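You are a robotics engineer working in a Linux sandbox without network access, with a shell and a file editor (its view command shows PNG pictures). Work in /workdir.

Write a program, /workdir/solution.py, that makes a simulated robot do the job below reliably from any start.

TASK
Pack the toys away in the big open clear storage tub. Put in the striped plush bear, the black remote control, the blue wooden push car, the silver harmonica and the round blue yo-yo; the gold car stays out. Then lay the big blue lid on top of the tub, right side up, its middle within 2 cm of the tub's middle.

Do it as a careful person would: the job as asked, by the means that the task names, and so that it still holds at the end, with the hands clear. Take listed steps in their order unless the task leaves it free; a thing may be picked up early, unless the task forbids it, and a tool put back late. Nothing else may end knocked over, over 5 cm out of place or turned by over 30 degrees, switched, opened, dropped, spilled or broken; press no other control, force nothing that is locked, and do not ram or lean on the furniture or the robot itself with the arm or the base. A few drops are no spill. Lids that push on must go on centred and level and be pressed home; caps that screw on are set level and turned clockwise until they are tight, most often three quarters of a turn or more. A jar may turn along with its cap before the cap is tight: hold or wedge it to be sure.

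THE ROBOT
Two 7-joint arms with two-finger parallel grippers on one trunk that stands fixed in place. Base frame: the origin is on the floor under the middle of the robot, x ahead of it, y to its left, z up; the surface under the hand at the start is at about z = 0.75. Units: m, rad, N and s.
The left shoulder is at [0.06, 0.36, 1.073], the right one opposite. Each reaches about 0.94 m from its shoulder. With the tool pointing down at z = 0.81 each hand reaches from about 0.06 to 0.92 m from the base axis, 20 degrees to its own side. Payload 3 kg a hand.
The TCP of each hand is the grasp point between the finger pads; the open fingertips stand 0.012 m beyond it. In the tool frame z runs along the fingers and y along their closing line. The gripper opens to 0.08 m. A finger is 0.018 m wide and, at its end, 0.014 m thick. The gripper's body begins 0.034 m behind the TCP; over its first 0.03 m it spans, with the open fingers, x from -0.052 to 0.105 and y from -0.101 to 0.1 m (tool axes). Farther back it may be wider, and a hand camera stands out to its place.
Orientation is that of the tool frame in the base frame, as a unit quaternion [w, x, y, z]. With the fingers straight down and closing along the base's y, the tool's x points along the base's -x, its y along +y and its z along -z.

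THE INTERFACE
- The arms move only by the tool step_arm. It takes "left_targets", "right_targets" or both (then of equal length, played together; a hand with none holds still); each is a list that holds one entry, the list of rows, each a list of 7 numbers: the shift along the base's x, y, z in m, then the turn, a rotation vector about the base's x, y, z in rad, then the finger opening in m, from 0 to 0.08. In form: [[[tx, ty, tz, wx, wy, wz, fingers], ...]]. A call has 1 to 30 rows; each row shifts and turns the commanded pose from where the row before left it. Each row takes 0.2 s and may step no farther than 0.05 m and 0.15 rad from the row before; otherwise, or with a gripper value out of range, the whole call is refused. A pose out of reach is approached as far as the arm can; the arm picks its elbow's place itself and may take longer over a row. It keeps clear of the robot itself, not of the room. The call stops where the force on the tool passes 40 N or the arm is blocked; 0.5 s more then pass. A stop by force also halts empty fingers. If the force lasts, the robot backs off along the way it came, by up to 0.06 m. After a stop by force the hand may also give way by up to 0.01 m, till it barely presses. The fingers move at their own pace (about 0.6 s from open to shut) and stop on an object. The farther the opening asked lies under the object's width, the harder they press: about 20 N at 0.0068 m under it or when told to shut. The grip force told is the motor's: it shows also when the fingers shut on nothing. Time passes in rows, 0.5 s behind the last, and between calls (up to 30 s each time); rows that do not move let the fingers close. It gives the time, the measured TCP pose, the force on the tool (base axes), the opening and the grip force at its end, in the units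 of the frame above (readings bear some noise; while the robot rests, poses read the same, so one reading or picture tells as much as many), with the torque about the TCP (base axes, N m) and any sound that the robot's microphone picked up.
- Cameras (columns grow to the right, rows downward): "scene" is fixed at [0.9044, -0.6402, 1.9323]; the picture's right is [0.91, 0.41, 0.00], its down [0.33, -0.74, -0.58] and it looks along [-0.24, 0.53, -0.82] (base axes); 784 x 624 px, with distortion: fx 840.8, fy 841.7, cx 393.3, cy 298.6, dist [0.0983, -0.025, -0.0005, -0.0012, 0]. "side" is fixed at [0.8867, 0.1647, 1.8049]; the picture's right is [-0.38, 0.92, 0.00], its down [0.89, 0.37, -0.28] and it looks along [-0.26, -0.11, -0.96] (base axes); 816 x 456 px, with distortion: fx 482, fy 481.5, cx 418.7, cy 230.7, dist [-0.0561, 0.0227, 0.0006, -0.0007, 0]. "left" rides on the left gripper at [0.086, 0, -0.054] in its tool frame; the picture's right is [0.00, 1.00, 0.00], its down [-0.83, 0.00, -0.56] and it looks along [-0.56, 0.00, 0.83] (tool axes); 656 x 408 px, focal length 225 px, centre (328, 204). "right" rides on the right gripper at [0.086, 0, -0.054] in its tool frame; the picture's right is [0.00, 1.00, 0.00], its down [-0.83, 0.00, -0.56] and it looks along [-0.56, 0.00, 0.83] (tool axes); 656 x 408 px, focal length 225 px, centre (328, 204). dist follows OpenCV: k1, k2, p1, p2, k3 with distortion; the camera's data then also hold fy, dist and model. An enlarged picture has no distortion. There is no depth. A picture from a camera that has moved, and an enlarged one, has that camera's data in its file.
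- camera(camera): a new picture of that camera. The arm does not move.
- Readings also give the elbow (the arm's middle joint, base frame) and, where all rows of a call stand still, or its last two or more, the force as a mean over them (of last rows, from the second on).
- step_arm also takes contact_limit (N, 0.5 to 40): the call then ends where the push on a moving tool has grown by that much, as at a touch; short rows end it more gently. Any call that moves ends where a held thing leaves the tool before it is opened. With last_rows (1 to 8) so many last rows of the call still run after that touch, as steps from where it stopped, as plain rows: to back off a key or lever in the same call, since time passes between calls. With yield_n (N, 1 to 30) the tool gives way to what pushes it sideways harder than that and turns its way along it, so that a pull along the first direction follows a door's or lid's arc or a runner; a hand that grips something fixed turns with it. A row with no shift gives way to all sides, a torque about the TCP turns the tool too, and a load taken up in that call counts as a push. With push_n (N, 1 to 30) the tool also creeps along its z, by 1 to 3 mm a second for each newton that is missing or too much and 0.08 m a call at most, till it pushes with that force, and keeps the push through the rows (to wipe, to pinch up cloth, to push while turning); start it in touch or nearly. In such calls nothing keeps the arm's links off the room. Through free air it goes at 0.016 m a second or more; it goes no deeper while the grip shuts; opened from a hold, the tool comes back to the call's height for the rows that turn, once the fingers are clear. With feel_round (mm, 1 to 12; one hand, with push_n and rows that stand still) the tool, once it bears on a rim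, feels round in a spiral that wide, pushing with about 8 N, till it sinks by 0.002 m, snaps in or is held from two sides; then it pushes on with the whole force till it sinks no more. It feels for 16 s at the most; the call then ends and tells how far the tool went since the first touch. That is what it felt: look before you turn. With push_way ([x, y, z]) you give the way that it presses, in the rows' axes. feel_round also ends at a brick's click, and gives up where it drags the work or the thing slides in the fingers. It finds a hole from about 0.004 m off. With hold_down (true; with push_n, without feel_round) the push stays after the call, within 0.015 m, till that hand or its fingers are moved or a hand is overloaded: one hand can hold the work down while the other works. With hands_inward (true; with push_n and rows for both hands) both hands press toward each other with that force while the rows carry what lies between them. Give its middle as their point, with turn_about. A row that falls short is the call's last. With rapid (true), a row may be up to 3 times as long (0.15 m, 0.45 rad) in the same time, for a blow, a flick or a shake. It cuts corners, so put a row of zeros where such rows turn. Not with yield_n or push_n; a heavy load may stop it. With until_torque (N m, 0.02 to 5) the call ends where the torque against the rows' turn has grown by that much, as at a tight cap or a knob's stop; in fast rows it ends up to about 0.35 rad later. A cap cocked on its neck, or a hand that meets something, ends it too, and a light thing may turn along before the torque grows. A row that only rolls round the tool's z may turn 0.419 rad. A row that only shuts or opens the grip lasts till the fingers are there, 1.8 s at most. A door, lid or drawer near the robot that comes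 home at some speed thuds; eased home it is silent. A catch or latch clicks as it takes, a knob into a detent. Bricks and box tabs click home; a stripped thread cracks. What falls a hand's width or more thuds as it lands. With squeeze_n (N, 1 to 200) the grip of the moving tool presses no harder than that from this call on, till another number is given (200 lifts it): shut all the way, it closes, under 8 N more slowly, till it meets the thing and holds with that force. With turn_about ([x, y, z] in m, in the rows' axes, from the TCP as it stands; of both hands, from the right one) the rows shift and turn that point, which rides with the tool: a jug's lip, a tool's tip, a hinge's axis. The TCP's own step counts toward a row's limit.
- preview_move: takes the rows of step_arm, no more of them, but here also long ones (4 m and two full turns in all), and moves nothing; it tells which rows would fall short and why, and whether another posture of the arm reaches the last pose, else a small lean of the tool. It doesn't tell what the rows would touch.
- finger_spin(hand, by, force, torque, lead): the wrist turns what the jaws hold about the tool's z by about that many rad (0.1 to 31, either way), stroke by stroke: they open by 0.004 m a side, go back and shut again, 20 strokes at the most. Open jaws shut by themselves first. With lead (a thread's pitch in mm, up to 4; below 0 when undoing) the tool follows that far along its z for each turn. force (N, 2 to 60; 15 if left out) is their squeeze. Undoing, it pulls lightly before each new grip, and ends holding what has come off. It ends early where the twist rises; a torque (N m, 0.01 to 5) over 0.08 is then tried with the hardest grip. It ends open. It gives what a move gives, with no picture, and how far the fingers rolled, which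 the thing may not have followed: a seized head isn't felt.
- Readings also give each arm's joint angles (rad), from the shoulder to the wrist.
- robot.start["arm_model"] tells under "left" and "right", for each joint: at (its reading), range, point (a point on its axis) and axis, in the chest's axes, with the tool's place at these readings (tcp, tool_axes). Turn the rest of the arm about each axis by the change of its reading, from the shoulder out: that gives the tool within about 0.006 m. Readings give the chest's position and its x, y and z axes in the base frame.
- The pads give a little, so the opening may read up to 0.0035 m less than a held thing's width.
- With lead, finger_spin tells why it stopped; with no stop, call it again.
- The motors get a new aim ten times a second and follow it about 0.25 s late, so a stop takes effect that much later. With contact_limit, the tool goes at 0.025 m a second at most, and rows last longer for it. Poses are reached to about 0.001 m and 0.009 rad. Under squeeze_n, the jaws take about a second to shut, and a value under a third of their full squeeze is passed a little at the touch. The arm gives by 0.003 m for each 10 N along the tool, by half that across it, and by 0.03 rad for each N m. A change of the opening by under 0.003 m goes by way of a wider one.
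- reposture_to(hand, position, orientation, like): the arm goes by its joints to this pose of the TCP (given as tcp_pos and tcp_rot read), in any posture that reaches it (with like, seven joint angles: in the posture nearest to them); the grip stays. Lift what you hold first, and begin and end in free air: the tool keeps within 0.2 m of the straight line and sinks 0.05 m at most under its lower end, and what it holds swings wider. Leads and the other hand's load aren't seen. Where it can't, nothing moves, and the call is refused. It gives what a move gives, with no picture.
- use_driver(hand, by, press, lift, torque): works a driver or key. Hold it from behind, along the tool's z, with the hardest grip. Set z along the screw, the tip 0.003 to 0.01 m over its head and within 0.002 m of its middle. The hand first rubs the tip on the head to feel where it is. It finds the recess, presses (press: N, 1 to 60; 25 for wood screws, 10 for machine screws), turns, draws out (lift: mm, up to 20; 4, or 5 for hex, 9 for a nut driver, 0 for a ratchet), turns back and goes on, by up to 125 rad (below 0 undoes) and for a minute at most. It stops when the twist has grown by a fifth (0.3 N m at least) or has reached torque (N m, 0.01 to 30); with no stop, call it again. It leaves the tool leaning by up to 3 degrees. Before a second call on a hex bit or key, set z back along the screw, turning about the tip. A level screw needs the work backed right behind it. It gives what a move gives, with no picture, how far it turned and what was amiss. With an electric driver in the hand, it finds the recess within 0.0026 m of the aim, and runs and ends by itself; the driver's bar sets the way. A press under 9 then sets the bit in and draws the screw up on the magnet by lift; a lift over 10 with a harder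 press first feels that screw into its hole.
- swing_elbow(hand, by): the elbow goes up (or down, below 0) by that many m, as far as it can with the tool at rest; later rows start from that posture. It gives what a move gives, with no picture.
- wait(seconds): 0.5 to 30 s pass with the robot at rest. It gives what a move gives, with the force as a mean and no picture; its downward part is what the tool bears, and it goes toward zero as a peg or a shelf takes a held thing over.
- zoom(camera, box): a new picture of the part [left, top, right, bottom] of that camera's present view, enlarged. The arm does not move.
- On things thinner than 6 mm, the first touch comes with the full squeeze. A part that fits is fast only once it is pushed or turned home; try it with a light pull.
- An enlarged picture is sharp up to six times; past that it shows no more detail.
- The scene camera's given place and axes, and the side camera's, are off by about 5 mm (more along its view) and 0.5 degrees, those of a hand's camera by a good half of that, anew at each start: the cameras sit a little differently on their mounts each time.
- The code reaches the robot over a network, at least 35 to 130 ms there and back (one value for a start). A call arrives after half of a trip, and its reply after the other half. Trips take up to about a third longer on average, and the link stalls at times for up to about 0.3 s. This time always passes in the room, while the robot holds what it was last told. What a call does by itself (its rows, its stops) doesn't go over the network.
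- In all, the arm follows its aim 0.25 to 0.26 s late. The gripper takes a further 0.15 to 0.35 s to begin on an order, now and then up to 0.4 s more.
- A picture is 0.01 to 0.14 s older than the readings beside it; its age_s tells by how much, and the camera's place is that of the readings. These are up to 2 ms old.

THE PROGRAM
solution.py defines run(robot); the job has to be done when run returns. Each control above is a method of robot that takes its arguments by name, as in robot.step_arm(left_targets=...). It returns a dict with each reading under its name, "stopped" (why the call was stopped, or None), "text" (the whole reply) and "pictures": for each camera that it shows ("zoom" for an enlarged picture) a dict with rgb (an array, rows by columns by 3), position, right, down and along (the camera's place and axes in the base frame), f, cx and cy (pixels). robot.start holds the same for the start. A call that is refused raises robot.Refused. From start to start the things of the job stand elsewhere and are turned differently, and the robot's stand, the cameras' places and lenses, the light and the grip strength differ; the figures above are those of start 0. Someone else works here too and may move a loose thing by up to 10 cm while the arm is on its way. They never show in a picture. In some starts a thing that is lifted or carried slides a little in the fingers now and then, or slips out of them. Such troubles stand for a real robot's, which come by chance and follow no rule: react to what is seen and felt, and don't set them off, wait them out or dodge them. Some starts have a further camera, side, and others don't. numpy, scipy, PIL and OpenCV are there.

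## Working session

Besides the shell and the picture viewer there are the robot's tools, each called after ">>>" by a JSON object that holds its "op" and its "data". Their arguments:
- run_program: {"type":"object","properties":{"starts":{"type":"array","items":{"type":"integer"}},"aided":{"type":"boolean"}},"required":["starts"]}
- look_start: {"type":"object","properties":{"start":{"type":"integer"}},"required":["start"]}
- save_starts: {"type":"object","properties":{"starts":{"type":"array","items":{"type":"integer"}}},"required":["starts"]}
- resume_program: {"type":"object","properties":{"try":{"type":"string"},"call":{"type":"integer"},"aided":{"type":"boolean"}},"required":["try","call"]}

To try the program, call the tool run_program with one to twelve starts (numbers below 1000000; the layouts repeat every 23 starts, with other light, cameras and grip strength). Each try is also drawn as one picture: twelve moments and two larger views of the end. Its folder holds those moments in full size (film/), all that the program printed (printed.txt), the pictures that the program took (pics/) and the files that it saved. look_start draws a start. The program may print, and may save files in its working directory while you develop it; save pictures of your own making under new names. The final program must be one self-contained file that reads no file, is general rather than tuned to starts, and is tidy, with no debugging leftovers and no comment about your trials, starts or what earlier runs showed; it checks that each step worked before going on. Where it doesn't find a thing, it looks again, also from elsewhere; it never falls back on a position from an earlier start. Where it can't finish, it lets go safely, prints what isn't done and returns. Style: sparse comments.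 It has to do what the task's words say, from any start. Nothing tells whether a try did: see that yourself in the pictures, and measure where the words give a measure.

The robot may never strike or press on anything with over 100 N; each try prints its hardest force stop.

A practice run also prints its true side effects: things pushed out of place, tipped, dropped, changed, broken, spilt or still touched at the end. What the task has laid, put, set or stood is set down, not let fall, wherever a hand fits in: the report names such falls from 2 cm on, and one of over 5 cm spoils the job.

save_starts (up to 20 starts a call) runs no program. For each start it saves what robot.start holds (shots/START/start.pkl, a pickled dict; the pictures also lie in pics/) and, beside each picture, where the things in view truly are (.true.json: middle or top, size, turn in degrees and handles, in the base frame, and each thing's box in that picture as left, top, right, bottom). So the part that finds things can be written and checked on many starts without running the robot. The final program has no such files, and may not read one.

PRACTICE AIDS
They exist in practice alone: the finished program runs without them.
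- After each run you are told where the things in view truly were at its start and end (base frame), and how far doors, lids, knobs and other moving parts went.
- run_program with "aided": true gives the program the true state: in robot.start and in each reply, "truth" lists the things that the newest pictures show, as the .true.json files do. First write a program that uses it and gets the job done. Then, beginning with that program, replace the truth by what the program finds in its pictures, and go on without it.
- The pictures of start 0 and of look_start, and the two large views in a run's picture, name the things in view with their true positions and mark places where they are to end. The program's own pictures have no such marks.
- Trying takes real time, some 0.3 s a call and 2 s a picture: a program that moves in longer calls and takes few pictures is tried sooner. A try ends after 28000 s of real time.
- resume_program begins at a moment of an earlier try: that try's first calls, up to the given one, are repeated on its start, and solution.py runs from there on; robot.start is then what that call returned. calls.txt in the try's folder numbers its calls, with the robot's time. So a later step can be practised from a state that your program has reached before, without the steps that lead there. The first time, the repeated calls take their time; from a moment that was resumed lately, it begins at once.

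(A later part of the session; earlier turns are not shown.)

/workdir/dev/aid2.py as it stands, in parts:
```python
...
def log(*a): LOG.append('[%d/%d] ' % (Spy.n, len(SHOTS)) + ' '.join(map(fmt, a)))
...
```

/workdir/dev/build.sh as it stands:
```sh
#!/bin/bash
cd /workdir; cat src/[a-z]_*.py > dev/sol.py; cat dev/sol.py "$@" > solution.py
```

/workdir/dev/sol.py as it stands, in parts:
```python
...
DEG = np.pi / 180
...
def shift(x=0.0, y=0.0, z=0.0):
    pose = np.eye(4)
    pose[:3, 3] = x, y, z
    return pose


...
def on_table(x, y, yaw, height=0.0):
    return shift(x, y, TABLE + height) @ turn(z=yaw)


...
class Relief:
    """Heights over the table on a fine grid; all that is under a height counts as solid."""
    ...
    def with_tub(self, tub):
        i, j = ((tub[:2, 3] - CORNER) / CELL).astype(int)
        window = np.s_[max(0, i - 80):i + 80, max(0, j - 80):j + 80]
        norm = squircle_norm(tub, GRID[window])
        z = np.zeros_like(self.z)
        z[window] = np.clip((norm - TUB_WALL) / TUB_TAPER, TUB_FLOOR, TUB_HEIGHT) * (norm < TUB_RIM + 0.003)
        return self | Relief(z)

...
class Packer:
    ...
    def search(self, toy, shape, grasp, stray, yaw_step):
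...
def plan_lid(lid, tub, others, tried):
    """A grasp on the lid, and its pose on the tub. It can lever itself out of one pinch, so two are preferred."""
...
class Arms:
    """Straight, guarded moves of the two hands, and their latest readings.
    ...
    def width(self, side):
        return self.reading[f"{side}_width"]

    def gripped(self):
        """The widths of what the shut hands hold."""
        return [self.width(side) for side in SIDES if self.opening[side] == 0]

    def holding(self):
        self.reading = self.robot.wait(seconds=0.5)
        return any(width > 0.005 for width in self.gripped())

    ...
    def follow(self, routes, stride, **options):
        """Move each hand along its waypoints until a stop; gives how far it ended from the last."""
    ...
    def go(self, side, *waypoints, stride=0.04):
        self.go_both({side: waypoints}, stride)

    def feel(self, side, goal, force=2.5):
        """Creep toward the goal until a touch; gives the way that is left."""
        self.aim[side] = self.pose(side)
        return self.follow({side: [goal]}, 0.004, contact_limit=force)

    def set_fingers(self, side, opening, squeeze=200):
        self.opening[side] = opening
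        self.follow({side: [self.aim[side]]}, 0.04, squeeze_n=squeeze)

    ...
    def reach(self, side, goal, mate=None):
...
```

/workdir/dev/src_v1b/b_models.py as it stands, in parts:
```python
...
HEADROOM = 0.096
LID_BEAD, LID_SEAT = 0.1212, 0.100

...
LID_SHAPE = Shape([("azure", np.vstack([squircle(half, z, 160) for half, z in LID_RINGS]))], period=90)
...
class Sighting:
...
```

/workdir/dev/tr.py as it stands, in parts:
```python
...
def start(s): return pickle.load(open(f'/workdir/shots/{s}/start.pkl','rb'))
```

```bash
cd /workdir; cat > /tmp/s.sh <<'P'
for r in "$@"; do echo == $r; sed -n '/TAKE lid/,$p' /workdir/runs/$r/log.txt | sed 's/  */ /g; s/\. / /g; s/\.\]/]/g; s/\[ /[/g; s/-0\([] ]\)/0\1/g; s/ 0\./ ./g; s/stopped in row/row/' | grep -v "reposture\|inspect\|find lid\|^.\{0,10\} STOP" | cut -c1-150; done
P
bash /tmp/s.sh 031_start3 031_start113
```

```text
== 031_start3
[27/14] TAKE lid left cost 1.122 grip (0.000 .000 .000) lean [0 0]
[31/14] .002 l: w .0798 z .8653 off [0 -1 -2] F [1 0 -1] j3 .112 r: w .08 z .8678 off [2 1 1] F [1 0 0] j3 .007 
[32/15] recheck lid e[0 1 0] y2 t0/0 s0.93 drift .005
[33/15] .003 l: w .0403 z .8252 off [-1 0 -2] F [0 0 -1] j3 .103 r: w .0402 z .8272 off [2 2 0] F [0 0 -1] j3 .009 
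[34/15] .002 l: w .0397 z .7665 off [0 -1 -1] F [0 -1 1] j3 .089 r: w .0402 z .7668 off [1 1 0] F [0 0 0] j3 .003 
[35/16] recheck lid e[2 1 0] y1 t0/0 s0.84 drift .003
[36/16] .002 l: w .0161 z .7665 off [-1 -2 -1] F [0 -2 0] j3 .098 r: w .0156 z .767 off [1 2 0] F [-1 3 0] j3 .005 
[36/16] width .016
[38/16] .003 l: w .0155 z .9692 off [1 -1 -1] F [1 -3 0] j3 -0.209 r: w .015 z .9688 off [0 3 -1] F [-1 4 0] j3 .246 
[39/16] .003 l: w .0155 z .8865 off [1 -1 -1] F [1 -3 0] j3 -0.213 r: w .015 z .8856 off [0 2 -1] F [-1 3 -1] j3 .229 
[40/16] .005 l: w .0154 z .8687 off [0 0 0] F [1 -2 -1] j3 -0.208 r: w .015 z .8684 off [0 0 0] F [-1 3 0] j3 .225 row 9 (right hand): the force
[40/16] feel left .005
[41/16] .003 l: w .0303 z .8687 off [0 1 0] F [-1 0 0] j3 -0.209 r: w .0301 z .8697 off [2 -2 0] F [0 0 1] j3 .222 
[42/16] .002 l: w .0303 z .9006 off [-1 1 1] F [0 0 -1] j3 -0.211 r: w .0301 z .9012 off [1 -2 0] F [-1 -1 0] j3 .227 
[49/18] cpu 14.993
== 031_start113
[27/14] TAKE lid left cost .840 grip (0.000 .000 .000) lean [0 0]
[31/14] .002 l: w .0797 z .8674 off [2 1 0] F [0 0 0] j3 .175 r: w .08 z .8657 off [-1 0 -1] F [0 1 0] j3 -0.045 
[32/15] recheck lid e[-2 0 0] y3 t0/0 s0.94 drift .010
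[33/15] .002 l: w .0402 z .8271 off [2 1 0] F [1 0 0] j3 .127 r: w .0401 z .8259 off [0 0 -1] F [0 0 0] j3 -0.047 
[34/15] .002 l: w .0402 z .7685 off [0 0 0] F [0 -1 0] j3 .106 r: w .0401 z .7664 off [0 0 0] F [1 0 0] j3 .002 row 21 (right hand): the forc
[35/16] recheck lid e[-1 0 0] y3 t0/0 s0.94 drift .001
[36/16] .002 l: w .0157 z .7693 off [0 -1 1] F [-2 -4 1] j3 .11 r: w .0167 z .7669 off [0 1 0] F [1 4 2] j3 -0.005 
[36/16] width .016
[38/16] .121 l: w .0 z .9686 off [0 0 0] F [1 2 0] j3 -0.037 r: w .0131 z .9679 off [0 0 0] F [1 1 -1] j3 .215 row 8 (left hand): the held t
[38/16] HALT row 8 (left hand): the held thing left the tool; the commanded pose is now the measured o
[41/16] .003 l: w .0 z .8281 off [-1 -3 1] F [0 0 -1] j3 .192 r: w .013 z .8245 off [0 -2 0] F [0 0 -1] j3 -0.058 
[43/16] .012 l: w .0 z .7768 off [0 0 0] F [-1 0 2] j3 .162 r: w .0114 z .7754 off [0 0 0] F [0 0 0] j3 -0.044 row 18 (left hand): the force
[43/16] feel left .012
[44/16] t 107 blue tub lid moved [0.001 -0.004 -0.002] tilt 0
[44/16] .001 l: w .04 z .7768 off [0 0 0] F [0 0 0] j3 .162 r: w .0404 z .7764 off [-1 -1 0] F [0 0 0] j3 .003 
[45/16] .002 l: w .04 z .8988 off [-1 -1 -1] F [0 0 0] j3 .265 r: w .0404 z .8991 off [0 0 -1] F [-2 0 0] j3 -0.003 
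[55/20] TAKE lid left cost .679 grip (0.000 .000 .000) lean [0 0]
[61/20] .002 l: w .0802 z .8658 off [-1 1 -1] F [0 0 0] j3 .393 r: w .0801 z .8666 off [0 1 0] F [0 0 0] j3 -0.005 
[62/21] recheck lid e[-1 1 0] y2 t0/0 s0.94 drift .004
[63/21] .002 l: w .0401 z .827 off [0 1 0] F [1 1 0] j3 .351 r: w .0401 z .8257 off [-1 1 -1] F [1 1 0] j3 -0.005 
[64/21] .001 l: w .0401 z .7672 off [-1 -1 0] F [0 -1 0] j3 .286 r: w .0401 z .7669 off [0 0 0] F [0 0 1] j3 .002 
[65/22] recheck lid e[-4 1 0] y4 t0/0 s0.94 drift .008
[66/22] .003 l: w .0163 z .7677 off [-1 -2 1] F [0 -4 0] j3 .288 r: w .016 z .7668 off [0 1 0] F [1 4 0] j3 .005 
[66/22] width .016
[68/22] .023 l: w .0 z .9686 off [0 0 0] F [1 1 0] j3 .093 r: w .0127 z .9692 off [0 0 0] F [0 2 -1] j3 .291 row 14 (left hand): the held 
[68/22] HALT row 14 (left hand): the held thing left the tool; the commanded pose is now the measured 
[71/22] .002 l: w .0 z .829 off [0 0 2] F [0 -1 0] j3 .391 r: w .0127 z .8295 off [-1 0 1] F [0 0 -1] j3 -0.003 
[73/22] .010 l: w .0 z .7765 off [0 0 0] F [-1 0 1] j3 .323 r: w .0111 z .7759 off [0 0 0] F [-1 -1 0] j3 .016 row 18 (left hand): the force
[73/22] feel left .010
[74/22] .001 l: w .0398 z .7764 off [0 0 0] F [0 0 0] j3 .323 r: w .0403 z .7773 off [0 0 1] F [0 1 0] j3 -0.017 
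[75/22] .001 l: w .0398 z .9006 off [0 0 1] F [1 0 0] j3 .492 r: w .0403 z .9006 off [1 0 1] F [0 1 0] j3 -0.028 
[87/26] TAKE lid left cost .899 grip (0.000 .000 .000) lean [0 0]
[93/26] .002 l: w .0801 z .8679 off [-1 -1 1] F [0 0 0] j3 .846 r: w .0798 z .8685 off [1 1 2] F [0 1 1] j3 -0.024 
[94/27] recheck lid e[-2 0 0] y0 t0/0 s0.94 drift .001
[95/27] .002 l: w .0401 z .8273 off [0 -1 0] F [0 0 -1] j3 .764 r: w .04 z .8283 off [1 0 1] F [1 0 0] j3 -0.026 
[96/27] .001 l: w .0401 z .7678 off [-1 1 1] F [0 0 -1] j3 .628 r: w .04 z .7679 off [0 0 1] F [1 0 0] j3 -0.037 
[97/28] recheck lid e[-2 0 0] y-1 t0/0 s0.95 drift .001
[98/28] .003 l: w .0155 z .7692 off [0 -2 2] F [2 -9 0] j3 .628 r: w .0149 z .768 off [0 2 1] F [-1 8 1] j3 -0.024 
[98/28] width .015
[100/28] .003 l: w .0144 z .9703 off [0 -1 0] F [1 -6 0] j3 .67 r: w .0147 z .9702 off [0 3 0] F [-3 7 0] j3 .26 
[101/28] .004 l: w .0144 z .8865 off [-1 0 -1] F [2 -6 -1] j3 .689 r: w .0146 z .8871 off [-1 4 0] F [-3 6 -1] j3 .236 
[102/28] .008 l: w .0143 z .8696 off [0 0 0] F [0 -3 0] j3 .663 r: w .0143 z .871 off [0 0 0] F [-1 2 -1] j3 .23 row 9 (left hand): the force 
[102/28] feel left .008
[102/28] HALT the tub is not where it was
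[104/28] .454 l: w .0 z .9683 off [0 0 0] F [0 0 0] j3 .648 r: w .0001 z .9671 off [0 0 0] F [0 0 0] j3 .257 row 12 (right hand): the held
[104/28] HALT row 12 (right hand): the held thing left the tool; the commanded pose is now the measured
[106/28] .001 l: w .0402 z .9683 off [0 0 0] F [0 0 0] j3 .648 r: w .0402 z .9647 off [0 0 -1] F [0 0 0] j3 .258 
[107/28] .000 l: w .0402 z .998 off [0 0 0] F [0 0 0] j3 .621 r: w .0402 z .9956 off [0 0 0] F [0 2 0] j3 .265 
[119/32] TAKE lid right cost 7.821 grip (0.000 .000 .000) lean [0 0]
[122/33] recheck lid e[-2 -1 -1] y1 t1/0 s0.93 drift .006
[125/34] recheck lid e[-3 -1 -1] y1 t1/0 s0.96 drift .001
[126/34] width .016
[129/35] held lid e[0 1 1] y-1 t11/11 s0.93
[129/35] track True tub e[-3 -2] y-0
[131/36] held lid e[0 1 1] y0 t1/1 s0.92
[131/36] track True tub e[-3 -2] y-0
[133/37] held lid e[-1 1 1] y0 t1/0 s0.94
[133/37] track True tub e[-3 -2] y-0
[134/37] feel left .010
[142/39] cpu 21.059
```

```bash
cd /workdir; bash /tmp/s.sh 031_start4 031_start12 031_start22 031_start247 | grep -v "w .08\|w .079\|w .040\|w .039\|w .03\|w .029\|recheck\|width" | sed 's/j3 [-0-9.]*//g' | cut -c1-135
```

```text
== 031_start4
[27/14] TAKE lid left cost 1.886 grip (0.000 .000 .000) lean [0 0]
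[34/15] feel left .003
[36/16] .004 l: w .013 z .7718 off [3 0 3] F [3 2 6]  r: w .0176 z .7672 off [-1 -1 1] F [-3 -1 2]  
[38/16] .003 l: w .013 z .9706 off [1 0 1] F [5 -1 1]  r: w .0169 z .9656 off [-3 0 -1] F [-4 2 0]  
[39/16] .002 l: w .0127 z .8874 off [1 2 0] F [5 3 0]  r: w .0127 z .8826 off [-2 1 -1] F [-5 -2 0]  
[40/16] .020 l: w .0122 z .8843 off [0 0 0] F [5 1 1]  r: w .0125 z .8806 off [0 0 0] F [-4 -2 2]  row 4 (right hand): the force
[40/16] feel left .020
[40/16] HALT the lid does not go down on the tub
[43/16] .144 l: w .0 z .9696 off [0 0 0] F [0 -1 0]  r: w .012 z .9669 off [0 0 0] F [1 0 -1]  row 5 (left hand): the held t
[43/16] HALT row 5 (left hand): the held thing left the tool; the commanded pose is now the measured o
[46/16] .010 l: w .0 z .7765 off [0 0 0] F [0 0 1]  r: w .0119 z .7746 off [0 0 0] F [0 0 0]  row 24 (left hand): the force
[46/16] feel left .010
[58/20] TAKE lid left cost 1.196 grip (0.000 .000 .000) lean [0 0]
[69/22] .004 l: w .0176 z .769 off [2 -3 2] F [3 -6 0]  r: w .018 z .7673 off [0 2 0] F [-4 6 1]  
[71/22] .003 l: w .0171 z .9704 off [0 -2 0] F [-1 -5 0]  r: w .0169 z .9702 off [-1 2 0] F [-1 5 0]  
[72/22] .003 l: w .0171 z .8868 off [1 -2 0] F [2 -7 -1]  r: w .0169 z .8863 off [-1 3 -1] F [-2 8 0]  
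[73/22] .008 l: w .017 z .8717 off [0 0 0] F [0 -4 0]  r: w .0167 z .8708 off [0 0 0] F [-1 3 0]  row 8 (right hand): the force
[73/22] feel left .008
[73/22] HALT the tub is not where it was
[76/22] .086 l: w .0001 z .9131 off [0 0 0] F [1 0 -1]  r: w .0129 z .9081 off [0 0 0] F [2 -1 -1]  row 11 (left hand): the held 
[76/22] HALT row 11 (left hand): the held thing left the tool; the commanded pose is now the measured 
[78/22] .078 l: w .0001 z .8439 off [0 0 0] F [1 0 1]  r: w .0 z .84 off [0 0 0] F [0 0 0]  row 21 (right hand): the held
[78/22] feel left .078
[92/26] TAKE lid left cost 1.718 grip (0.000 .000 .000) lean [0 0]
[103/28] .004 l: w .0186 z .7673 off [2 -2 0] F [3 -7 0]  r: w .0171 z .7687 off [-3 2 2] F [-3 8 1]  
[105/28] .004 l: w .0179 z .9688 off [1 -2 -1] F [2 -8 0]  r: w .0165 z .9707 off [-3 2 1] F [-1 8 -1]  
[106/28] .004 l: w .0179 z .8857 off [0 -2 -1] F [2 -7 -1]  r: w .0165 z .8881 off [-3 3 1] F [-3 7 1]  
[107/28] .008 l: w .0179 z .8697 off [0 0 0] F [1 -4 0]  r: w .0164 z .8711 off [0 0 0] F [-1 3 -1]  row 9 (left hand): the force 
[107/28] feel left .008
[108/28] t 264 clear storage tub moved [0.003 -0.003 0 ] tilt 0
[108/28] t 264 blue tub lid moved [0.003 -0.004 -0.001] tilt 0
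[118/30] cpu 20.679
== 031_start12
[27/14] TAKE lid left cost -0.323 grip (0.000 .000 .000) lean [0 0]
[38/16] .003 l: w .0154 z .7676 off [2 -2 1] F [1 -4 0]  r: w .0162 z .7668 off [0 2 0] F [0 5 0]  
[40/16] .076 l: w .0 z .9683 off [0 0 0] F [-1 1 -1]  r: w .0002 z .9688 off [0 0 0] F [0 1 -1]  row 9 (right hand): the held 
[40/16] HALT row 9 (right hand): the held thing left the tool; the commanded pose is now the measured 
[56/20] TAKE lid left cost 7.643 grip (0.000 .000 .000) lean [1 0]
[67/23] held lid e[0 0 0] y0 t14/14 s0.95
[67/23] track True tub e[0 0] y0
[69/24] held lid e[1 0 0] y0 t0/0 s0.87
[69/24] track True tub e[0 0] y0
[71/25] held lid e[1 1 1] y0 t0/1 s0.93
[71/25] track True tub e[0 0] y0
[72/25] feel left .007
[73/25] t 149 blue tub lid moved [0 0 -0.005] tilt 0
[82/27] cpu 17.156
== 031_start22
[27/14] TAKE lid left cost 7.965 grip (0.000 .000 .000) lean [0 0]
[35/16] HALT row 23 (left hand): the held thing left the tool; the commanded pose is now the measured 
[55/20] TAKE lid right cost 8.406 grip (0.000 .000 .000) lean [0 -2]
[63/22] HALT row 29 (right hand): the held thing left the tool; the commanded pose is now the measured
[80/26] TAKE lid left cost 9.767 grip (0.000 .000 .000) lean [22 -9]
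[84/27] t 186 striped plush bear moved [0 .026 -0.002] tilt None
[93/29] HALT row 13 (left hand): the held thing left the tool; the commanded pose is now the measured 
[107/33] TAKE lid left cost 10.020 grip (0.000 .000 .000) lean [18 -5]
[114/35] HALT row 20 (left hand): the held thing left the tool; the commanded pose is now the measured 
[134/39] TAKE lid left cost 9.605 grip (0.000 .000 .000) lean [20 -12]
[144/42] held lid e[0 -1 1] y-1 t6/4 s0.93
[144/42] track True tub e[0 0] y0
[146/43] held lid e[0 -1 0] y-1 t0/2 s0.86
[146/43] track True tub e[0 0] y0
[148/44] held lid e[0 -1 0] y-1 t0/2 s0.94
[148/44] track True tub e[0 0] y0
[149/44] feel left .006
[157/46] cpu 21.160
== 031_start247
[27/14] TAKE lid left cost .243 grip (0.000 .000 .000) lean [0 0]
[36/16] .003 l: w .0156 z .7678 off [-1 -2 1] F [0 -7 0]  r: w .0157 z .7663 off [-1 3 -1] F [-1 5 0]  
[38/16] .004 l: w .015 z .9692 off [0 -1 -1] F [0 -8 -1]  r: w .0155 z .9693 off [-1 3 -1] F [1 7 0]  
[39/16] .004 l: w .015 z .8851 off [0 -1 -2] F [0 -5 -1]  r: w .0154 z .8852 off [-1 3 -2] F [0 5 0]  
[40/16] .008 l: w .0147 z .8717 off [0 0 0] F [-2 -2 -1]  r: w .0152 z .87 off [0 0 0] F [1 2 0]  row 8 (left hand): the force 
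[40/16] feel left .008
[40/16] HALT the tub is not where it was
[42/16] .256 l: w .0001 z .9728 off [0 0 0] F [0 -1 0]  r: w .0 z .9683 off [0 0 0] F [-1 -1 0]  row 22 (left hand): the held 
[42/16] HALT row 22 (left hand): the held thing left the tool; the commanded pose is now the measured 
[57/20] TAKE lid right cost 10.029 grip (0.000 .000 .000) lean [17 -3]
[65/22] HALT row 4 (right hand): the held thing left the tool; the commanded pose is now the measured 
[82/26] TAKE lid left cost 9.959 grip (0.000 .000 .000) lean [16 -3]
[94/29] held lid e[1 1 1] y1 t17/15 s0.87
[94/29] track True tub e[-2 1] y-0
[96/30] held lid e[0 -1 1] y-1 t1/1 s0.82
[96/30] track True tub e[-2 1] y-0
[98/31] held lid e[0 -2 0] y-2 t1/1 s0.92
[98/31] track True tub e[-2 1] y-0
[99/31] feel left .005
[109/33] cpu 18.421
```

```bash
cd /workdir; python - <<'P'
import glob,re,pickle
for f in sorted(glob.glob('runs/01[2368]*/log.txt')+glob.glob('runs/020*/log.txt')):
    L=[re.sub(' +',' ',l.strip()) for l in open(f)]
    take='';ev=[]
    for l in L:
        if 'TAKE' in l: take=l.split()[2]
        if 'left the tool' in l and 'STOP' in l: ev.append(take+':'+re.search(r'row (\d+)',l)[1])
    S=pickle.load(open(f[:-7]+'shots.pkl','rb'))
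    print(f[5:-8],max(max(s['last']['left_gripper_force'],s['last']['right_gripper_force']) for s in S),*ev)
P
cat runs/029*/printed.txt | cut -c1-140
```

```text
012_start0 20.2
012_start47 23.7
012_start49 29.4
012_start53 37.4
013_start71 40.4
013_start73 21.2
013_start74 28.5
013_start75 38.4 push:9 lid:8
013_start77 35.5 remote:10 remote:9
013_start78 44.3 push:9 harmonica:12
013_start79 26.1
013_start80 43.5
013_start84 34.3
013_start85 27.4 yo-yo:4
013_start87 39.4 push:20 harmonica:16
013_start88 28.6 harmonica:8
016_start12 23.2
016_start22 38.4 remote:10
016_start45 32.1
016_start62 35.3
016_start80 43.6
016_start84 34.4
016_start85 27.2
016_start87 39.5
018_start105 34.4
018_start106 34.6 lid:5 lid:5
018_start107 43.5
018_start109 41.6
018_start112 22.3
018_start113 20.4
018_start116 33.6 remote:18 yo-yo:11 lid:10
018_start99 33.5
020_start109 41.4 lid:4
020_start122 31.2 remote:12 yo-yo:7 lid:10
020_start131 27.2 push:10 lid:6
020_start132 40.7
020_start137 36.5 push:9 harmonica:10
020_start154 43.2 push:9 harmonica:8 harmonica:10 yo-yo:3 lid:7
shut 628.3  w 0.0163 23.4 0 in tool [ -1.5 118.6   9.6] z 0.7666
lifted 629.3  w 0.0158 22.7 2 in tool [1.000e-01 1.194e+02 1.520e+01] z 0.7772
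lifted 630.3  w 0.0155 22.7 5 in tool [  0.  119.4  20.6] z 0.7869
lifted 631.3  w 0.0154 23.2 7 in tool [  0.2 118.7  26. ] z 0.7973
lifted 632.4  w 0.0155 22.9 10 in tool [  0.2 117.9  32.9] z 0.8126
lifted 633.5  w 0.0155 23.3 12 in tool [  0.4 117.2  35.8] z 0.8261
lifted 635.7  w 0.0155 23.2 12 in tool [  0.4 116.8  36. ] z 0.8467
lifted 637.9  w 0.0155 23.1 12 in tool [  0.5 117.   36.2] z 0.8679
lifted 640.1  w 0.0 17.8 0 in tool [  0.4 100.  131.5] z 0.8878
later 645.8  w 0.0 17.8 0 in tool [  0.4  99.9 131.3] z 0.8876
later 651.4  w 0.0 17.7 0 in tool [  0.4  99.9 131.3] z 0.8876
later 657.0  w 0.0 18.4 0 in tool [  0.4  99.9 131.3] z 0.8876
```

```bash
cd /workdir; sed -i 's/^LID_BEAD, LID_SEAT = 0.1212, 0.100/LID_BEAD, LID_SEAT = 0.1195, 0.100/' src/b_models.py; cat > dev/e15.py <<'P'


def run(robot):
    arms = Arms(robot); out = []
    def lid(side='left'):
        return next(t for t in robot.camera(camera=side)['truth'] if t['name'] == 'blue tub lid')
    tub = next(t for t in robot.start['truth'] if t['name'] == 'clear storage tub'); tub = on_table(*tub['centre'][:2], tub['yaw'] * DEG)
    t = next(t for t in robot.start['truth'] if t['name'] == 'blue tub lid')
    try:
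      for sq, dz in ((200, -.002), (10, -.002), (200, .004), (200, -.002)):
        pose = on_table(*t['centre'][:2], t['yaw'] * DEG)
        g, seat = plan_lid(Sighting(LID_SHAPE, pose), tub, Relief().with_tub(tub), [])
        T = shift(z=dz) @ g.tool; side = g.side
        arms.reach(side, shift(z=.1) @ T, g.mate); arms.opening[side] = .04
        arms.go(side, shift(z=.02) @ T); arms.feel(side, T, 3.5); arms.set_fingers(side, 0.0, sq)
        def tell():
            t = lid(); mid = (arms.pose('left') + arms.pose('right'))[:3, 3] / 2
            return f"{arms.width('left')*1e3:.1f},{arms.width('right')*1e3:.1f} z{(t['centre'][2] - mid[2]) * 1e3:.0f} t{t['tilt']}" + ('!' if arms.reading['stopped'] else '')
        line = [f"sq {sq} dz {dz} z {arms.pose('left')[2,3]} {arms.pose('right')[2,3]} F {arms.reading['left_contact_force']} g {arms.reading['left_gripper_force']}", tell()]
        for y, z in [(0, .05), (0, .13)] + [(.1, .13), (0, .13)] * 3 + [(0, .02)]:
            arms.follow({side: [shift(0, y, z) @ T]}, .018); line.append(tell())
            if max(arms.gripped()) < .005: break
        out.append(' | '.join(line))
        if arms.holding(): arms.feel(side, T, 3)
        arms.set_fingers(side, .03); arms.follow({side: [shift(z=.15) @ T]}, .03); t = lid()
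        if t['tilt'] > 2: break
    finally:
        open('log.txt', 'w').write('\n'.join(out) + '\n')
P
dev/build.sh dev/e15.py; python -c "import solution"
```

```text
(no output)
```

>>> {"op": "run_program", "data": {"starts": [0,47,12,113,247], "aided": true}}

```text
start 0: the program ran to its end; ended at 239 s after 135 calls; force stops 0; side effects: none; picture: runs/032_start0/film.png
truly, at the start (base frame, m): striped plush bear middle [0.68, -0.143, 0.78]; clear storage tub middle [0.562, 0.225, 0.804], turned 159.0 degrees; blue wooden push car middle [0.812, 0.374, 0.785], turned -168.0 degrees; black remote control middle [0.772, -0.191, 0.765], turned 111.0 degrees; yo-yo middle [0.771, 0.215, 0.768], turned -81.0 degrees; harmonica middle [0.697, 0.013, 0.76], turned -14.0 degrees; blue tub lid middle [0.42, -0.098, 0.757], turned -90.0 degrees; black reverse key middle [0.786, -0.188, 0.766], slid to -0.0 (shut 0.0, open 0.002); left car door middle [0.77, -0.306, 0.779], turned to 0.0 degrees (shut 0.0, open 60.0); orange forward key middle [0.799, -0.216, 0.767], slid to -0.0 (shut 0.0, open 0.002); rear axle middle [0.713, -0.34, 0.765], turned to -0.0 degrees (shut 0.0, open 360.0); battery middle [0.61, 0.435, 0.761], turned 3.0 degrees; gold toy car middle [0.765, -0.339, 0.781], turned -89.0 degrees; battery middle [0.61, 0.47, 0.761], turned 0.0 degrees; right car door middle [0.771, -0.373, 0.779], turned to 0.0 degrees (shut 0.0, open 60.0); left front wheel middle [0.817, -0.302, 0.765], turned to 0.0 degrees (shut 0.0, open 360.0)
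truly, at the end (base frame, m): striped plush bear middle [0.68, -0.143, 0.78]; clear storage tub middle [0.562, 0.225, 0.804], turned 159.0 degrees; blue wooden push car middle [0.812, 0.374, 0.785], turned -168.0 degrees; black remote control middle [0.772, -0.191, 0.765], turned 111.0 degrees; yo-yo middle [0.771, 0.215, 0.768], turned -81.0 degrees; harmonica middle [0.697, 0.013, 0.76], turned -14.0 degrees; blue tub lid middle [0.422, -0.099, 0.757], turned -90.0 degrees; rear axle middle [0.713, -0.34, 0.765], turned to -0.0 degrees (shut 0.0, open 360.0); left car door middle [0.77, -0.306, 0.779], turned to 0.0 degrees (shut 0.0, open 60.0); gold toy car middle [0.765, -0.339, 0.781], turned -89.0 degrees; black reverse key middle [0.786, -0.188, 0.766], slid to -0.0 (shut 0.0, open 0.002); right car door middle [0.771, -0.373, 0.779], turned to 0.0 degrees (shut 0.0, open 60.0); orange forward key middle [0.799, -0.216, 0.767], slid to -0.0 (shut 0.0, open 0.002); small steel screwdriver middle [0.741, -0.444, 0.754], turned -149.0 degrees; left front wheel middle [0.817, -0.302, 0.765], turned to 0.0 degrees (shut 0.0, open 360.0)
truly, parts that move: black reverse key slides from 0 (shut) to 2 (open) mm: -0 at the start, -0 to -0 on the way, -0 at the end; left car door turns from 0 (shut) to 60 (open) degrees: 0 at the start, 0 to 0 on the way, 0 at the end; orange forward key slides from 0 (shut) to 2 (open) mm: -0 at the start, -0 to -0 on the way, -0 at the end; rear axle turns from 0 (shut) to 360 (open) degrees: -0 at the start, -0 to -0 on the way, -0 at the end; right car door turns from 0 (shut) to 60 (open) degrees: 0 at the start, 0 to 0 on the way, 0 at the end; left front wheel turns from 0 (shut) to 360 (open) degrees: 0 at the start, 0 to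 0 on the way, 0 at the end; surface spray bottle trigger turns from 0 (shut) to 20 (open) degrees: -0 at the start, -0 to -0 on the way, -0 at the end; kitchen scale tare button slides from 0 (shut) to 2 (open) mm: -0 at the start, -0 to -0 on the way, -0 at the end

start 47: the program ran to its end; ended at 247 s after 139 calls; force stops 1, the hardest at 40 N; side effects: none; picture: runs/032_start47/film.png
truly, at the start (base frame, m): striped plush bear middle [0.607, -0.129, 0.78]; clear storage tub middle [0.524, 0.132, 0.804], turned -168.0 degrees; blue wooden push car middle [0.939, 0.319, 0.785], turned -37.0 degrees; black remote control middle [0.816, -0.159, 0.765], turned -94.0 degrees; yo-yo middle [0.902, 0.171, 0.768], turned -148.0 degrees; harmonica middle [0.723, 0.02, 0.76], turned 86.0 degrees; blue tub lid middle [0.378, -0.19, 0.757], turned -90.0 degrees; battery middle [0.61, 0.385, 0.761], turned 3.0 degrees; black reverse key middle [0.802, -0.156, 0.766], slid to -0.0 (shut 0.0, open 0.002); battery middle [0.61, 0.42, 0.761], turned 0.0 degrees; orange forward key middle [0.802, -0.125, 0.767], slid to -0.0 (shut 0.0, open 0.002); white battery tray middle [0.61, 0.42, 0.757], turned -90.0 degrees; left car door middle [0.728, -0.398, 0.779], turned to 0.0 degrees (shut 0.0, open 60.0); battery middle [0.61, 0.455, 0.761], turned -3.0 degrees; rear axle middle [0.671, -0.432, 0.765], turned to -0.0 degrees (shut 0.0, open 360.0); gold toy car middle [0.723, -0.431, 0.781], turned -89.0 degrees
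truly, at the end (base frame, m): striped plush bear middle [0.607, -0.129, 0.78]; clear storage tub middle [0.524, 0.132, 0.804], turned -168.0 degrees; blue wooden push car middle [0.939, 0.319, 0.785], turned -37.0 degrees; black remote control middle [0.816, -0.159, 0.765], turned -94.0 degrees; yo-yo middle [0.902, 0.171, 0.768], turned -148.0 degrees; harmonica middle [0.723, 0.02, 0.76], turned 86.0 degrees; blue tub lid middle [0.38, -0.193, 0.757], turned -90.0 degrees; rear axle middle [0.671, -0.432, 0.765], turned to -0.0 degrees (shut 0.0, open 360.0); left car door middle [0.728, -0.398, 0.779], turned to 0.0 degrees (shut 0.0, open 60.0); gold toy car middle [0.723, -0.431, 0.781], turned -89.0 degrees; right car door middle [0.729, -0.465, 0.779], turned to 0.0 degrees (shut 0.0, open 60.0); small steel screwdriver middle [0.698, -0.535, 0.754], turned -149.0 degrees; left front wheel middle [0.775, -0.394, 0.765], turned to 0.0 degrees (shut 0.0, open 360.0)
truly, parts that move: black reverse key slides from 0 (shut) to 2 (open) mm: -0 at the start, -0 to -0 on the way, -0 at the end; orange forward key slides from 0 (shut) to 2 (open) mm: -0 at the start, -0 to -0 on the way, -0 at the end; left car door turns from 0 (shut) to 60 (open) degrees: 0 at the start, 0 to 0 on the way, 0 at the end; rear axle turns from 0 (shut) to 360 (open) degrees: -0 at the start, -0 to -0 on the way, -0 at the end; right car door turns from 0 (shut) to 60 (open) degrees: 0 at the start, 0 to 0 on the way, 0 at the end; left front wheel turns from 0 (shut) to 360 (open) degrees: 0 at the start, 0 to 0 on the way, 0 at the end

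start 12: the program ran to its end; ended at 232 s after 146 calls; force stops 0; side effects: blue tub lid was let fall 4 cm into its place; picture: runs/032_start12/film.png
truly, at the start (base frame, m): striped plush bear middle [0.666, -0.042, 0.78]; clear storage tub middle [0.565, 0.298, 0.804], turned -88.0 degrees; blue wooden push car middle [0.823, 0.409, 0.785], turned 92.0 degrees; black remote control middle [0.823, -0.047, 0.765], turned -55.0 degrees; yo-yo middle [0.803, 0.07, 0.768], turned 51.0 degrees; harmonica middle [0.731, 0.117, 0.76], turned -88.0 degrees; blue tub lid middle [0.42, -0.037, 0.757], turned -90.0 degrees; battery middle [0.61, 0.485, 0.761], turned 3.0 degrees; battery middle [0.61, 0.52, 0.761], turned 0.0 degrees; white battery tray middle [0.61, 0.52, 0.757], turned -90.0 degrees; battery middle [0.61, 0.555, 0.761], turned -3.0 degrees; kitchen scale tare button middle [0.779, 0.52, 0.769], slid to -0.0 (shut 0.0, open 0.002)
truly, at the end (base frame, m): striped plush bear middle [0.666, -0.042, 0.78]; clear storage tub middle [0.565, 0.298, 0.804], turned -88.0 degrees; blue wooden push car middle [0.823, 0.409, 0.785], turned 92.0 degrees; black remote control middle [0.823, -0.047, 0.765], turned -55.0 degrees; yo-yo middle [0.803, 0.07, 0.768], turned 51.0 degrees; harmonica middle [0.731, 0.117, 0.76], turned -88.0 degrees; blue tub lid middle [0.422, -0.038, 0.757], turned -90.0 degrees; rear axle middle [0.713, -0.279, 0.765], turned to -0.0 degrees (shut 0.0, open 360.0); left car door middle [0.77, -0.244, 0.779], turned to 0.0 degrees (shut 0.0, open 60.0); gold toy car middle [0.765, -0.278, 0.781], turned -89.0 degrees; right car door middle [0.771, -0.311, 0.779], turned to 0.0 degrees (shut 0.0,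 open 60.0); orange forward key middle [0.791, -0.029, 0.767], slid to -0.0 (shut 0.0, open 0.002); black reverse key middle [0.81, -0.053, 0.766], slid to -0.0 (shut 0.0, open 0.002); small steel screwdriver middle [0.741, -0.383, 0.754], turned -149.0 degrees; left front wheel middle [0.817, -0.241, 0.765], turned to 0.0 degrees (shut 0.0, open 360.0)
truly, parts that move: kitchen scale tare button slides from 0 (shut) to 2 (open) mm: -0 at the start, -0 to -0 on the way, -0 at the end; surface spray bottle trigger turns from 0 (shut) to 20 (open) degrees: -0 at the start, -0 to -0 on the way, -0 at the end; rear axle turns from 0 (shut) to 360 (open) degrees: -0 at the start, -0 to -0 on the way, -0 at the end; left car door turns from 0 (shut) to 60 (open) degrees: 0 at the start, 0 to 0 on the way, 0 at the end; left front wheel turns from 0 (shut) to 360 (open) degrees: 0 at the start, 0 to 0 on the way, 0 at the end; orange forward key slides from 0 (shut) to 2 (open) mm: -0 at the start, -0 to -0 on the way, -0 at the end; black reverse key slides from 0 (shut) to 2 (open) mm: -0 at the start, -0 to -0 on the way, -0 at the end; right car door turns from 0 (shut) to 60 (open) degrees: 0 at the start, 0 to 0 on the way, 0 at the end

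start 113: the program ran to its end; ended at 229 s after 127 calls; force stops 0; side effects: none; picture: runs/032_start113/film.png
truly, at the start (base frame, m): striped plush bear middle [0.607, -0.201, 0.78]; clear storage tub middle [0.543, 0.144, 0.804], turned 106.0 degrees; blue wooden push car middle [0.769, 0.291, 0.785], turned -79.0 degrees; black remote control middle [0.761, -0.229, 0.765], turned -77.0 degrees; yo-yo middle [0.873, -0.006, 0.768], turned 128.0 degrees; harmonica middle [0.57, -0.076, 0.76], turned 167.0 degrees; blue tub lid middle [0.37, -0.228, 0.757], turned -90.0 degrees; battery middle [0.56, 0.385, 0.761], turned 3.0 degrees; black reverse key middle [0.747, -0.23, 0.766], slid to -0.0 (shut 0.0, open 0.002); orange forward key middle [0.738, -0.201, 0.767], slid to -0.0 (shut 0.0, open 0.002); left car door middle [0.72, -0.436, 0.779], turned to 0.0 degrees (shut 0.0, open 60.0); front push car wheels middle [0.776, 0.254, 0.766], turned to -0.0 degrees (shut 0.0, open 360.0); battery middle [0.56, 0.42, 0.761], turned 0.0 degrees
truly, at the end (base frame, m): striped plush bear middle [0.607, -0.201, 0.78]; clear storage tub middle [0.543, 0.144, 0.804], turned 106.0 degrees; blue wooden push car middle [0.769, 0.291, 0.785], turned -79.0 degrees; black remote control middle [0.761, -0.229, 0.765], turned -77.0 degrees; yo-yo middle [0.873, -0.006, 0.768], turned 128.0 degrees; harmonica middle [0.57, -0.076, 0.76], turned 167.0 degrees; blue tub lid middle [0.374, -0.225, 0.757], turned -88.0 degrees; rear axle middle [0.663, -0.47, 0.765], turned to -0.0 degrees (shut 0.0, open 360.0); left car door middle [0.72, -0.436, 0.779], turned to 0.0 degrees (shut 0.0, open 60.0); gold toy car middle [0.715, -0.469,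 0.781], turned -89.0 degrees; right car door middle [0.721, -0.503, 0.779], turned to 0.0 degrees (shut 0.0, open 60.0); black reverse key middle [0.747, -0.23, 0.766], slid to -0.0 (shut 0.0, open 0.002); orange forward key middle [0.738, -0.201, 0.767], slid to -0.0 (shut 0.0, open 0.002); left front wheel middle [0.767, -0.432, 0.765], turned to 0.0 degrees (shut 0.0, open 360.0); small steel screwdriver middle [0.69, -0.574, 0.754], turned -149.0 degrees
truly, parts that move: black reverse key slides from 0 (shut) to 2 (open) mm: -0 at the start, -0 to -0 on the way, -0 at the end; orange forward key slides from 0 (shut) to 2 (open) mm: -0 at the start, -0 to -0 on the way, -0 at the end; left car door turns from 0 (shut) to 60 (open) degrees: 0 at the start, 0 to 0 on the way, 0 at the end; front push car wheels turns from 0 (shut) to 360 (open) degrees: -0 at the start, -0 to -0 on the way, -0 at the end; surface spray bottle trigger turns from 0 (shut) to 20 (open) degrees: -0 at the start, -0 to -0 on the way, -0 at the end; rear axle turns from 0 (shut) to 360 (open) degrees: -0 at the start, -0 to -0 on the way, -0 at the end; right car door turns from 0 (shut) to 60 (open) degrees: 0 at the start, 0 to 0 on the way, 0 at the end; left front wheel turns from 0 (shut) to 360 (open) degrees: 0 at the start, 0 to 0 on the way, 0 at the end

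start 247: the program ran to its end; ended at 93 s after 55 calls; force stops 0; side effects: toy tub/cap was dropped, not set down; blue tub lid was let fall 7 cm into its place; picture: runs/032_start247/film.png
truly, at the start (base frame, m): striped plush bear middle [0.604, -0.209, 0.78]; clear storage tub middle [0.49, 0.078, 0.804], turned -90.0 degrees; blue wooden push car middle [0.719, 0.204, 0.785], turned -30.0 degrees; black remote control middle [0.759, -0.182, 0.765], turned -62.0 degrees; yo-yo middle [0.88, 0.12, 0.768], turned -3.0 degrees; harmonica middle [0.881, -0.022, 0.76], turned 166.0 degrees; blue tub lid middle [0.37, -0.242, 0.757], turned -90.0 degrees; rear push car wheels middle [0.686, 0.223, 0.766], turned to 0.0 degrees (shut 0.0, open 360.0); battery middle [0.56, 0.285, 0.761], turned 3.0 degrees; battery middle [0.56, 0.32, 0.761], turned 0.0 degrees; white battery tray middle [0.56, 0.32, 0.757], turned -90.0 degrees; front push car wheels middle [0.752, 0.185, 0.766], turned to 0.0 degrees (shut 0.0, open 360.0); battery middle [0.56, 0.355, 0.761], turned -3.0 degrees; kitchen scale tare button middle [0.729, 0.32, 0.769], slid to -0.0 (shut 0.0, open 0.002)
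truly, at the end (base frame, m): striped plush bear middle [0.604, -0.209, 0.78]; clear storage tub middle [0.49, 0.078, 0.804], turned -90.0 degrees; blue wooden push car middle [0.719, 0.204, 0.785], turned -30.0 degrees; black remote control middle [0.759, -0.182, 0.765], turned -62.0 degrees; yo-yo middle [0.88, 0.12, 0.768], turned -3.0 degrees; harmonica middle [0.881, -0.022, 0.76], turned 166.0 degrees; blue tub lid middle [0.378, -0.128, 0.815], turned -90.0 degrees; rear axle middle [0.663, -0.484, 0.765], turned to -0.0 degrees (shut 0.0, open 360.0); orange forward key middle [0.729, -0.16, 0.767], slid to -0.0 (shut 0.0, open 0.002); left car door middle [0.72, -0.449, 0.779], turned to 0.0 degrees (shut 0.0, open 60.0); black reverse key middle [0.745, -0.187, 0.766], slid to -0.0 (shut 0.0, open 0.002); gold toy car middle [0.715, -0.483, 0.781], turned -89.0 degrees; right car door middle [0.721, -0.516, 0.779], turned to 0.0 degrees (shut 0.0, open 60.0); left front wheel middle [0.767, -0.446, 0.765], turned to 0.0 degrees (shut 0.0, open 360.0); battery middle [0.56, 0.285, 0.761], turned 3.0 degrees; small steel screwdriver middle [0.691, -0.587, 0.754], turned -149.0 degrees
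truly, parts that move: rear push car wheels turns from 0 (shut) to 360 (open) degrees: 0 at the start, 0 to 0 on the way, 0 at the end; front push car wheels turns from 0 (shut) to 360 (open) degrees: 0 at the start, 0 to 0 on the way, 0 at the end; kitchen scale tare button slides from 0 (shut) to 2 (open) mm: -0 at the start, -0 to -0 on the way, -0 at the end; rear axle turns from 0 (shut) to 360 (open) degrees: -0 at the start, -0 to -0 on the way, -0 at the end; surface spray bottle trigger turns from 0 (shut) to 20 (open) degrees: -0 at the start, -0 to -0 on the way, -0 at the end; right car door turns from 0 (shut) to 60 (open) degrees: 0 at the start, 0 to 0 on the way, 0 at the end; left car door turns from 0 (shut) to 60 (open) degrees: 0 at the start, 0 to 0 on the way, 0 at the end; left front wheel turns from 0 (shut) to 360 (open) degrees: 0 at the start, 0 to 0 on the way, 0 at the end
```

```bash
cd /workdir; for d in runs/032_*; do echo == $d; cat $d/log.txt; done
```

```text
== runs/032_start0
sq 200 dz -0.002 z 0.7662 0.7664 F [-0.8, 0.6, 0.1] g 20.1 | 16.0,16.0 z-9 t0 | 15.9,16.0 z-9 t0 | 15.9,16.0 z-10 t0 | 16.0,16.0 z-9 t0 | 16.0,16.0 z-9 t0 | 15.9,15.9 z-10 t0 | 15.2,15.9 z-10 t0 | 15.6,15.7 z-10 t0 | 15.6,15.7 z-10 t0 | 15.5,15.6 z-11 t0
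sq 10 dz -0.002 z 0.7666 0.7663 F [-0.6, -1.2, 0.3] g 9.9 | 16.4,16.5 z-9 t0 | 16.4,16.4 z-10 t0 | 16.3,16.4 z-9 t0 | 16.0,16.2 z-9 t0 | 15.9,16.1 z-10 t0 | 15.9,15.9 z-10 t0 | 15.8,15.9 z-10 t0 | 15.7,15.6 z-11 t0 | 15.6,15.6 z-11 t0 | 15.8,15.8 z-11 t0
sq 200 dz 0.004 z 0.7714 0.7711 F [-0.6, -0.1, 0.1] g 20.3 | 13.6,13.9 z-14 t0 | 13.6,13.9 z-14 t0 | 13.6,13.8 z-14 t0 | 11.6,11.5 z-15 t0 | 11.6,11.5 z-15 t0 | 11.6,11.5 z-15 t0 | 11.6,11.5 z-15 t0 | 11.6,11.5 z-15 t0 | 11.6,11.5 z-15 t0 | 11.6,11.5 z-15 t0
sq 200 dz -0.002 z 0.7662 0.7662 F [-0.4, -2.4, -0.5] g 20.4 | 16.4,16.1 z-9 t0 | 16.4,16.1 z-9 t0 | 16.4,16.1 z-9 t0 | 16.0,16.1 z-10 t0 | 15.9,16.0 z-10 t0 | 15.5,16.2 z-10 t0 | 15.5,16.2 z-10 t0 | 15.4,15.4 z-10 t0 | 15.4,15.3 z-11 t0 | 15.8,15.3 z-11 t0
== runs/032_start113
sq 200 dz -0.002 z 0.7665 0.7665 F [0.0, -3.2, 0.0] g 20.1 | 15.8,15.8 z-9 t0 | 15.6,15.9 z-10 t0 | 15.6,15.8 z-9 t0 | 15.5,15.6 z-10 t0 | 15.5,15.6 z-10 t0 | 15.4,15.5 z-10 t1 | 15.6,15.7 z-11 t0 | 14.8,15.3 z-11 t0 | 14.8,15.3 z-10 t0 | 15.2,15.2 z-11 t0
sq 10 dz -0.002 z 0.7663 0.7666 F [1.1, -2.6, 0.8] g 9.1 | 16.1,16.1 z-9 t0 | 16.0,16.0 z-10 t0 | 15.9,16.0 z-10 t0 | 15.5,15.9 z-10 t0 | 15.6,15.9 z-10 t0 | 15.5,15.8 z-10 t0 | 15.6,15.7 z-10 t0 | 15.5,15.3 z-11 t0 | 15.3,15.2 z-11 t0 | 15.2,15.1 z-11 t0
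sq 200 dz 0.004 z 0.7717 0.772 F [-0.1, 3.4, 3.7] g 20.1 | 11.1,11.1 z-15 t0 | 11.1,11.1 z-14 t0 | 11.1,11.1 z-15 t0 | 11.1,11.1 z-15 t0 | 11.1,11.1 z-14 t0 | 11.0,11.1 z-15 t0 | 11.1,11.1 z-15 t0 | 11.0,11.0 z-15 t0 | 11.1,11.1 z-15 t0 | 11.1,11.1 z-15 t0
sq 200 dz -0.002 z 0.7664 0.7671 F [0.6, -3.0, 0.0] g 20.4 | 16.0,15.9 z-10 t0 | 15.9,15.8 z-9 t0 | 15.8,15.8 z-9 t0 | 15.7,15.4 z-10 t0 | 15.6,15.3 z-10 t0 | 15.5,15.2 z-10 t0 | 15.5,15.2 z-10 t1 | 15.4,14.7 z-11 t0 | 15.2,14.7 z-11 t0 | 15.3,14.6 z-11 t0
== runs/032_start12
sq 200 dz -0.002 z 0.7665 0.7664 F [-0.7, -3.3, -0.7] g 22.5 | 16.2,16.1 z-9 t0 | 16.2,15.9 z-10 t0 | 16.1,15.9 z-10 t0 | 15.5,11.4 z-14 t1 | 15.4,11.4 z-13 t1 | 15.3,11.3 z-13 t1 | 15.1,11.3 z-13 t1 | 15.4,11.3 z-14 t1 | 14.6,11.3 z-14 t1 | 0.1,0.1 z-38 t0!
sq 10 dz -0.002 z 0.7661 0.7663 F [2.3, -2.7, 1.2] g 8.2 | 16.7,16.5 z-9 t0 | 15.6,5.2 z-26 t6! | 14.8,0.3 z-61 t23 | 14.8,0.3 z-60 t23 | 14.8,0.3 z-61 t23 | 14.8,0.3 z-62 t23 | 14.8,0.3 z-61 t23 | 14.8,0.3 z-61 t23 | 14.8,0.3 z-62 t23 | 6.1,0.3 z-83 t0!
sq 200 dz 0.004 z 0.7719 0.7717 F [-0.3, 1.7, 3.1] g 23.4 | 11.3,11.5 z-15 t0 | 11.3,11.5 z-15 t0 | 11.3,11.5 z-15 t0 | 11.3,11.5 z-15 t0 | 11.3,11.5 z-14 t0 | 11.3,11.5 z-15 t0 | 11.3,11.5 z-15 t0 | 11.3,11.5 z-15 t0 | 11.3,11.5 z-15 t0 | 11.3,11.5 z-15 t0
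sq 200 dz -0.002 z 0.7663 0.7663 F [0.5, -0.1, 0.8] g 23.0 | 16.0,16.1 z-9 t0 | 15.9,15.8 z-9 t0 | 15.8,15.7 z-10 t0 | 15.6,15.7 z-10 t0 | 15.4,15.3 z-10 t0 | 15.1,15.7 z-11 t0 | 15.0,15.3 z-11 t0 | 14.7,14.7 z-12 t0 | 14.8,14.5 z-12 t0 | 0.0,0.0 z-50 t0!
== runs/032_start247
sq 200 dz -0.002 z 0.7664 0.7669 F [0.3, -2.2, 0.3] g 23.0 | 16.0,15.4 z-10 t0 | 15.8,15.5 z-10 t0 | 15.7,15.5 z-10 t0 | 15.4,15.3 z-11 t0 | 15.3,15.2 z-11 t0 | 15.4,14.7 z-10 t0 | 15.3,14.6 z-11 t0 | 0.0,0.0 z-138 t0!
sq 10 dz -0.002 z 0.7666 0.7676 F [0.3, -2.0, 2.5] g 8.7 | 16.7,16.0 z-10 t0 | 16.3,15.9 z-10 t0 | 16.2,15.9 z-10 t1 | 16.2,15.6 z-11 t1 | 16.1,15.5 z-11 t0 | 15.7,15.3 z-11 t0 | 0.4,0.3 z-78 t26!
== runs/032_start47
sq 200 dz -0.002 z 0.7665 0.7664 F [0.2, -0.7, 0.0] g 23.0 | 16.1,16.2 z-9 t0 | 16.0,16.0 z-10 t0 | 16.0,16.0 z-9 t0 | 15.9,15.9 z-9 t0 | 15.9,15.8 z-10 t0 | 15.5,15.8 z-10 t0 | 15.4,15.8 z-10 t0 | 15.6,15.7 z-11 t0 | 15.6,15.6 z-10 t0 | 15.5,15.5 z-11 t0
sq 10 dz -0.002 z 0.7668 0.7665 F [0.2, -2.0, -0.2] g 8.4 | 16.6,16.3 z-10 t0 | 16.4,16.4 z-10 t0 | 16.2,16.2 z-10 t1 | 16.1,16.1 z-10 t1 | 15.8,16.2 z-10 t1 | 15.7,16.1 z-11 t1 | 15.8,15.6 z-11 t1 | 15.7,15.5 z-12 t1 | 15.0,15.4 z-12 t1 | 15.0,15.3 z-12 t2
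sq 200 dz 0.004 z 0.7719 0.7725 F [-0.1, 0.3, -0.2] g 22.9 | 11.5,11.2 z-15 t0! | 11.5,11.2 z-15 t0 | 11.5,11.2 z-15 t0 | 11.5,11.2 z-15 t0 | 11.6,11.2 z-15 t0 | 11.5,11.2 z-15 t0 | 11.5,11.2 z-15 t0 | 11.5,11.2 z-15 t0 | 11.5,11.2 z-15 t0 | 11.5,11.2 z-15 t0
sq 200 dz -0.002 z 0.7662 0.7669 F [-0.1, -0.7, -0.9] g 23.1 | 16.0,16.1 z-10 t0 | 15.7,16.0 z-10 t0 | 15.6,16.0 z-10 t0 | 15.7,16.1 z-10 t0 | 15.7,16.0 z-10 t0 | 15.6,15.5 z-10 t0 | 15.5,15.2 z-11 t1 | 15.4,15.4 z-11 t1 | 15.2,15.3 z-11 t1 | 15.1,14.9 z-11 t1
```

```bash
cd /workdir; sed -i 's/for sq, dz in (.*):/for sq, dz in ((200, .005), (200, .005), (10, .005), (200, .007), (200, .005)):/; s/\[(.1, .13), (0, .13)\] \* 3/[(.03, .13), (-.08, .13), (0, .13)]/' dev/e15.py; dev/build.sh dev/e15.py; python -c "import solution"
```

```text
(no output)
```

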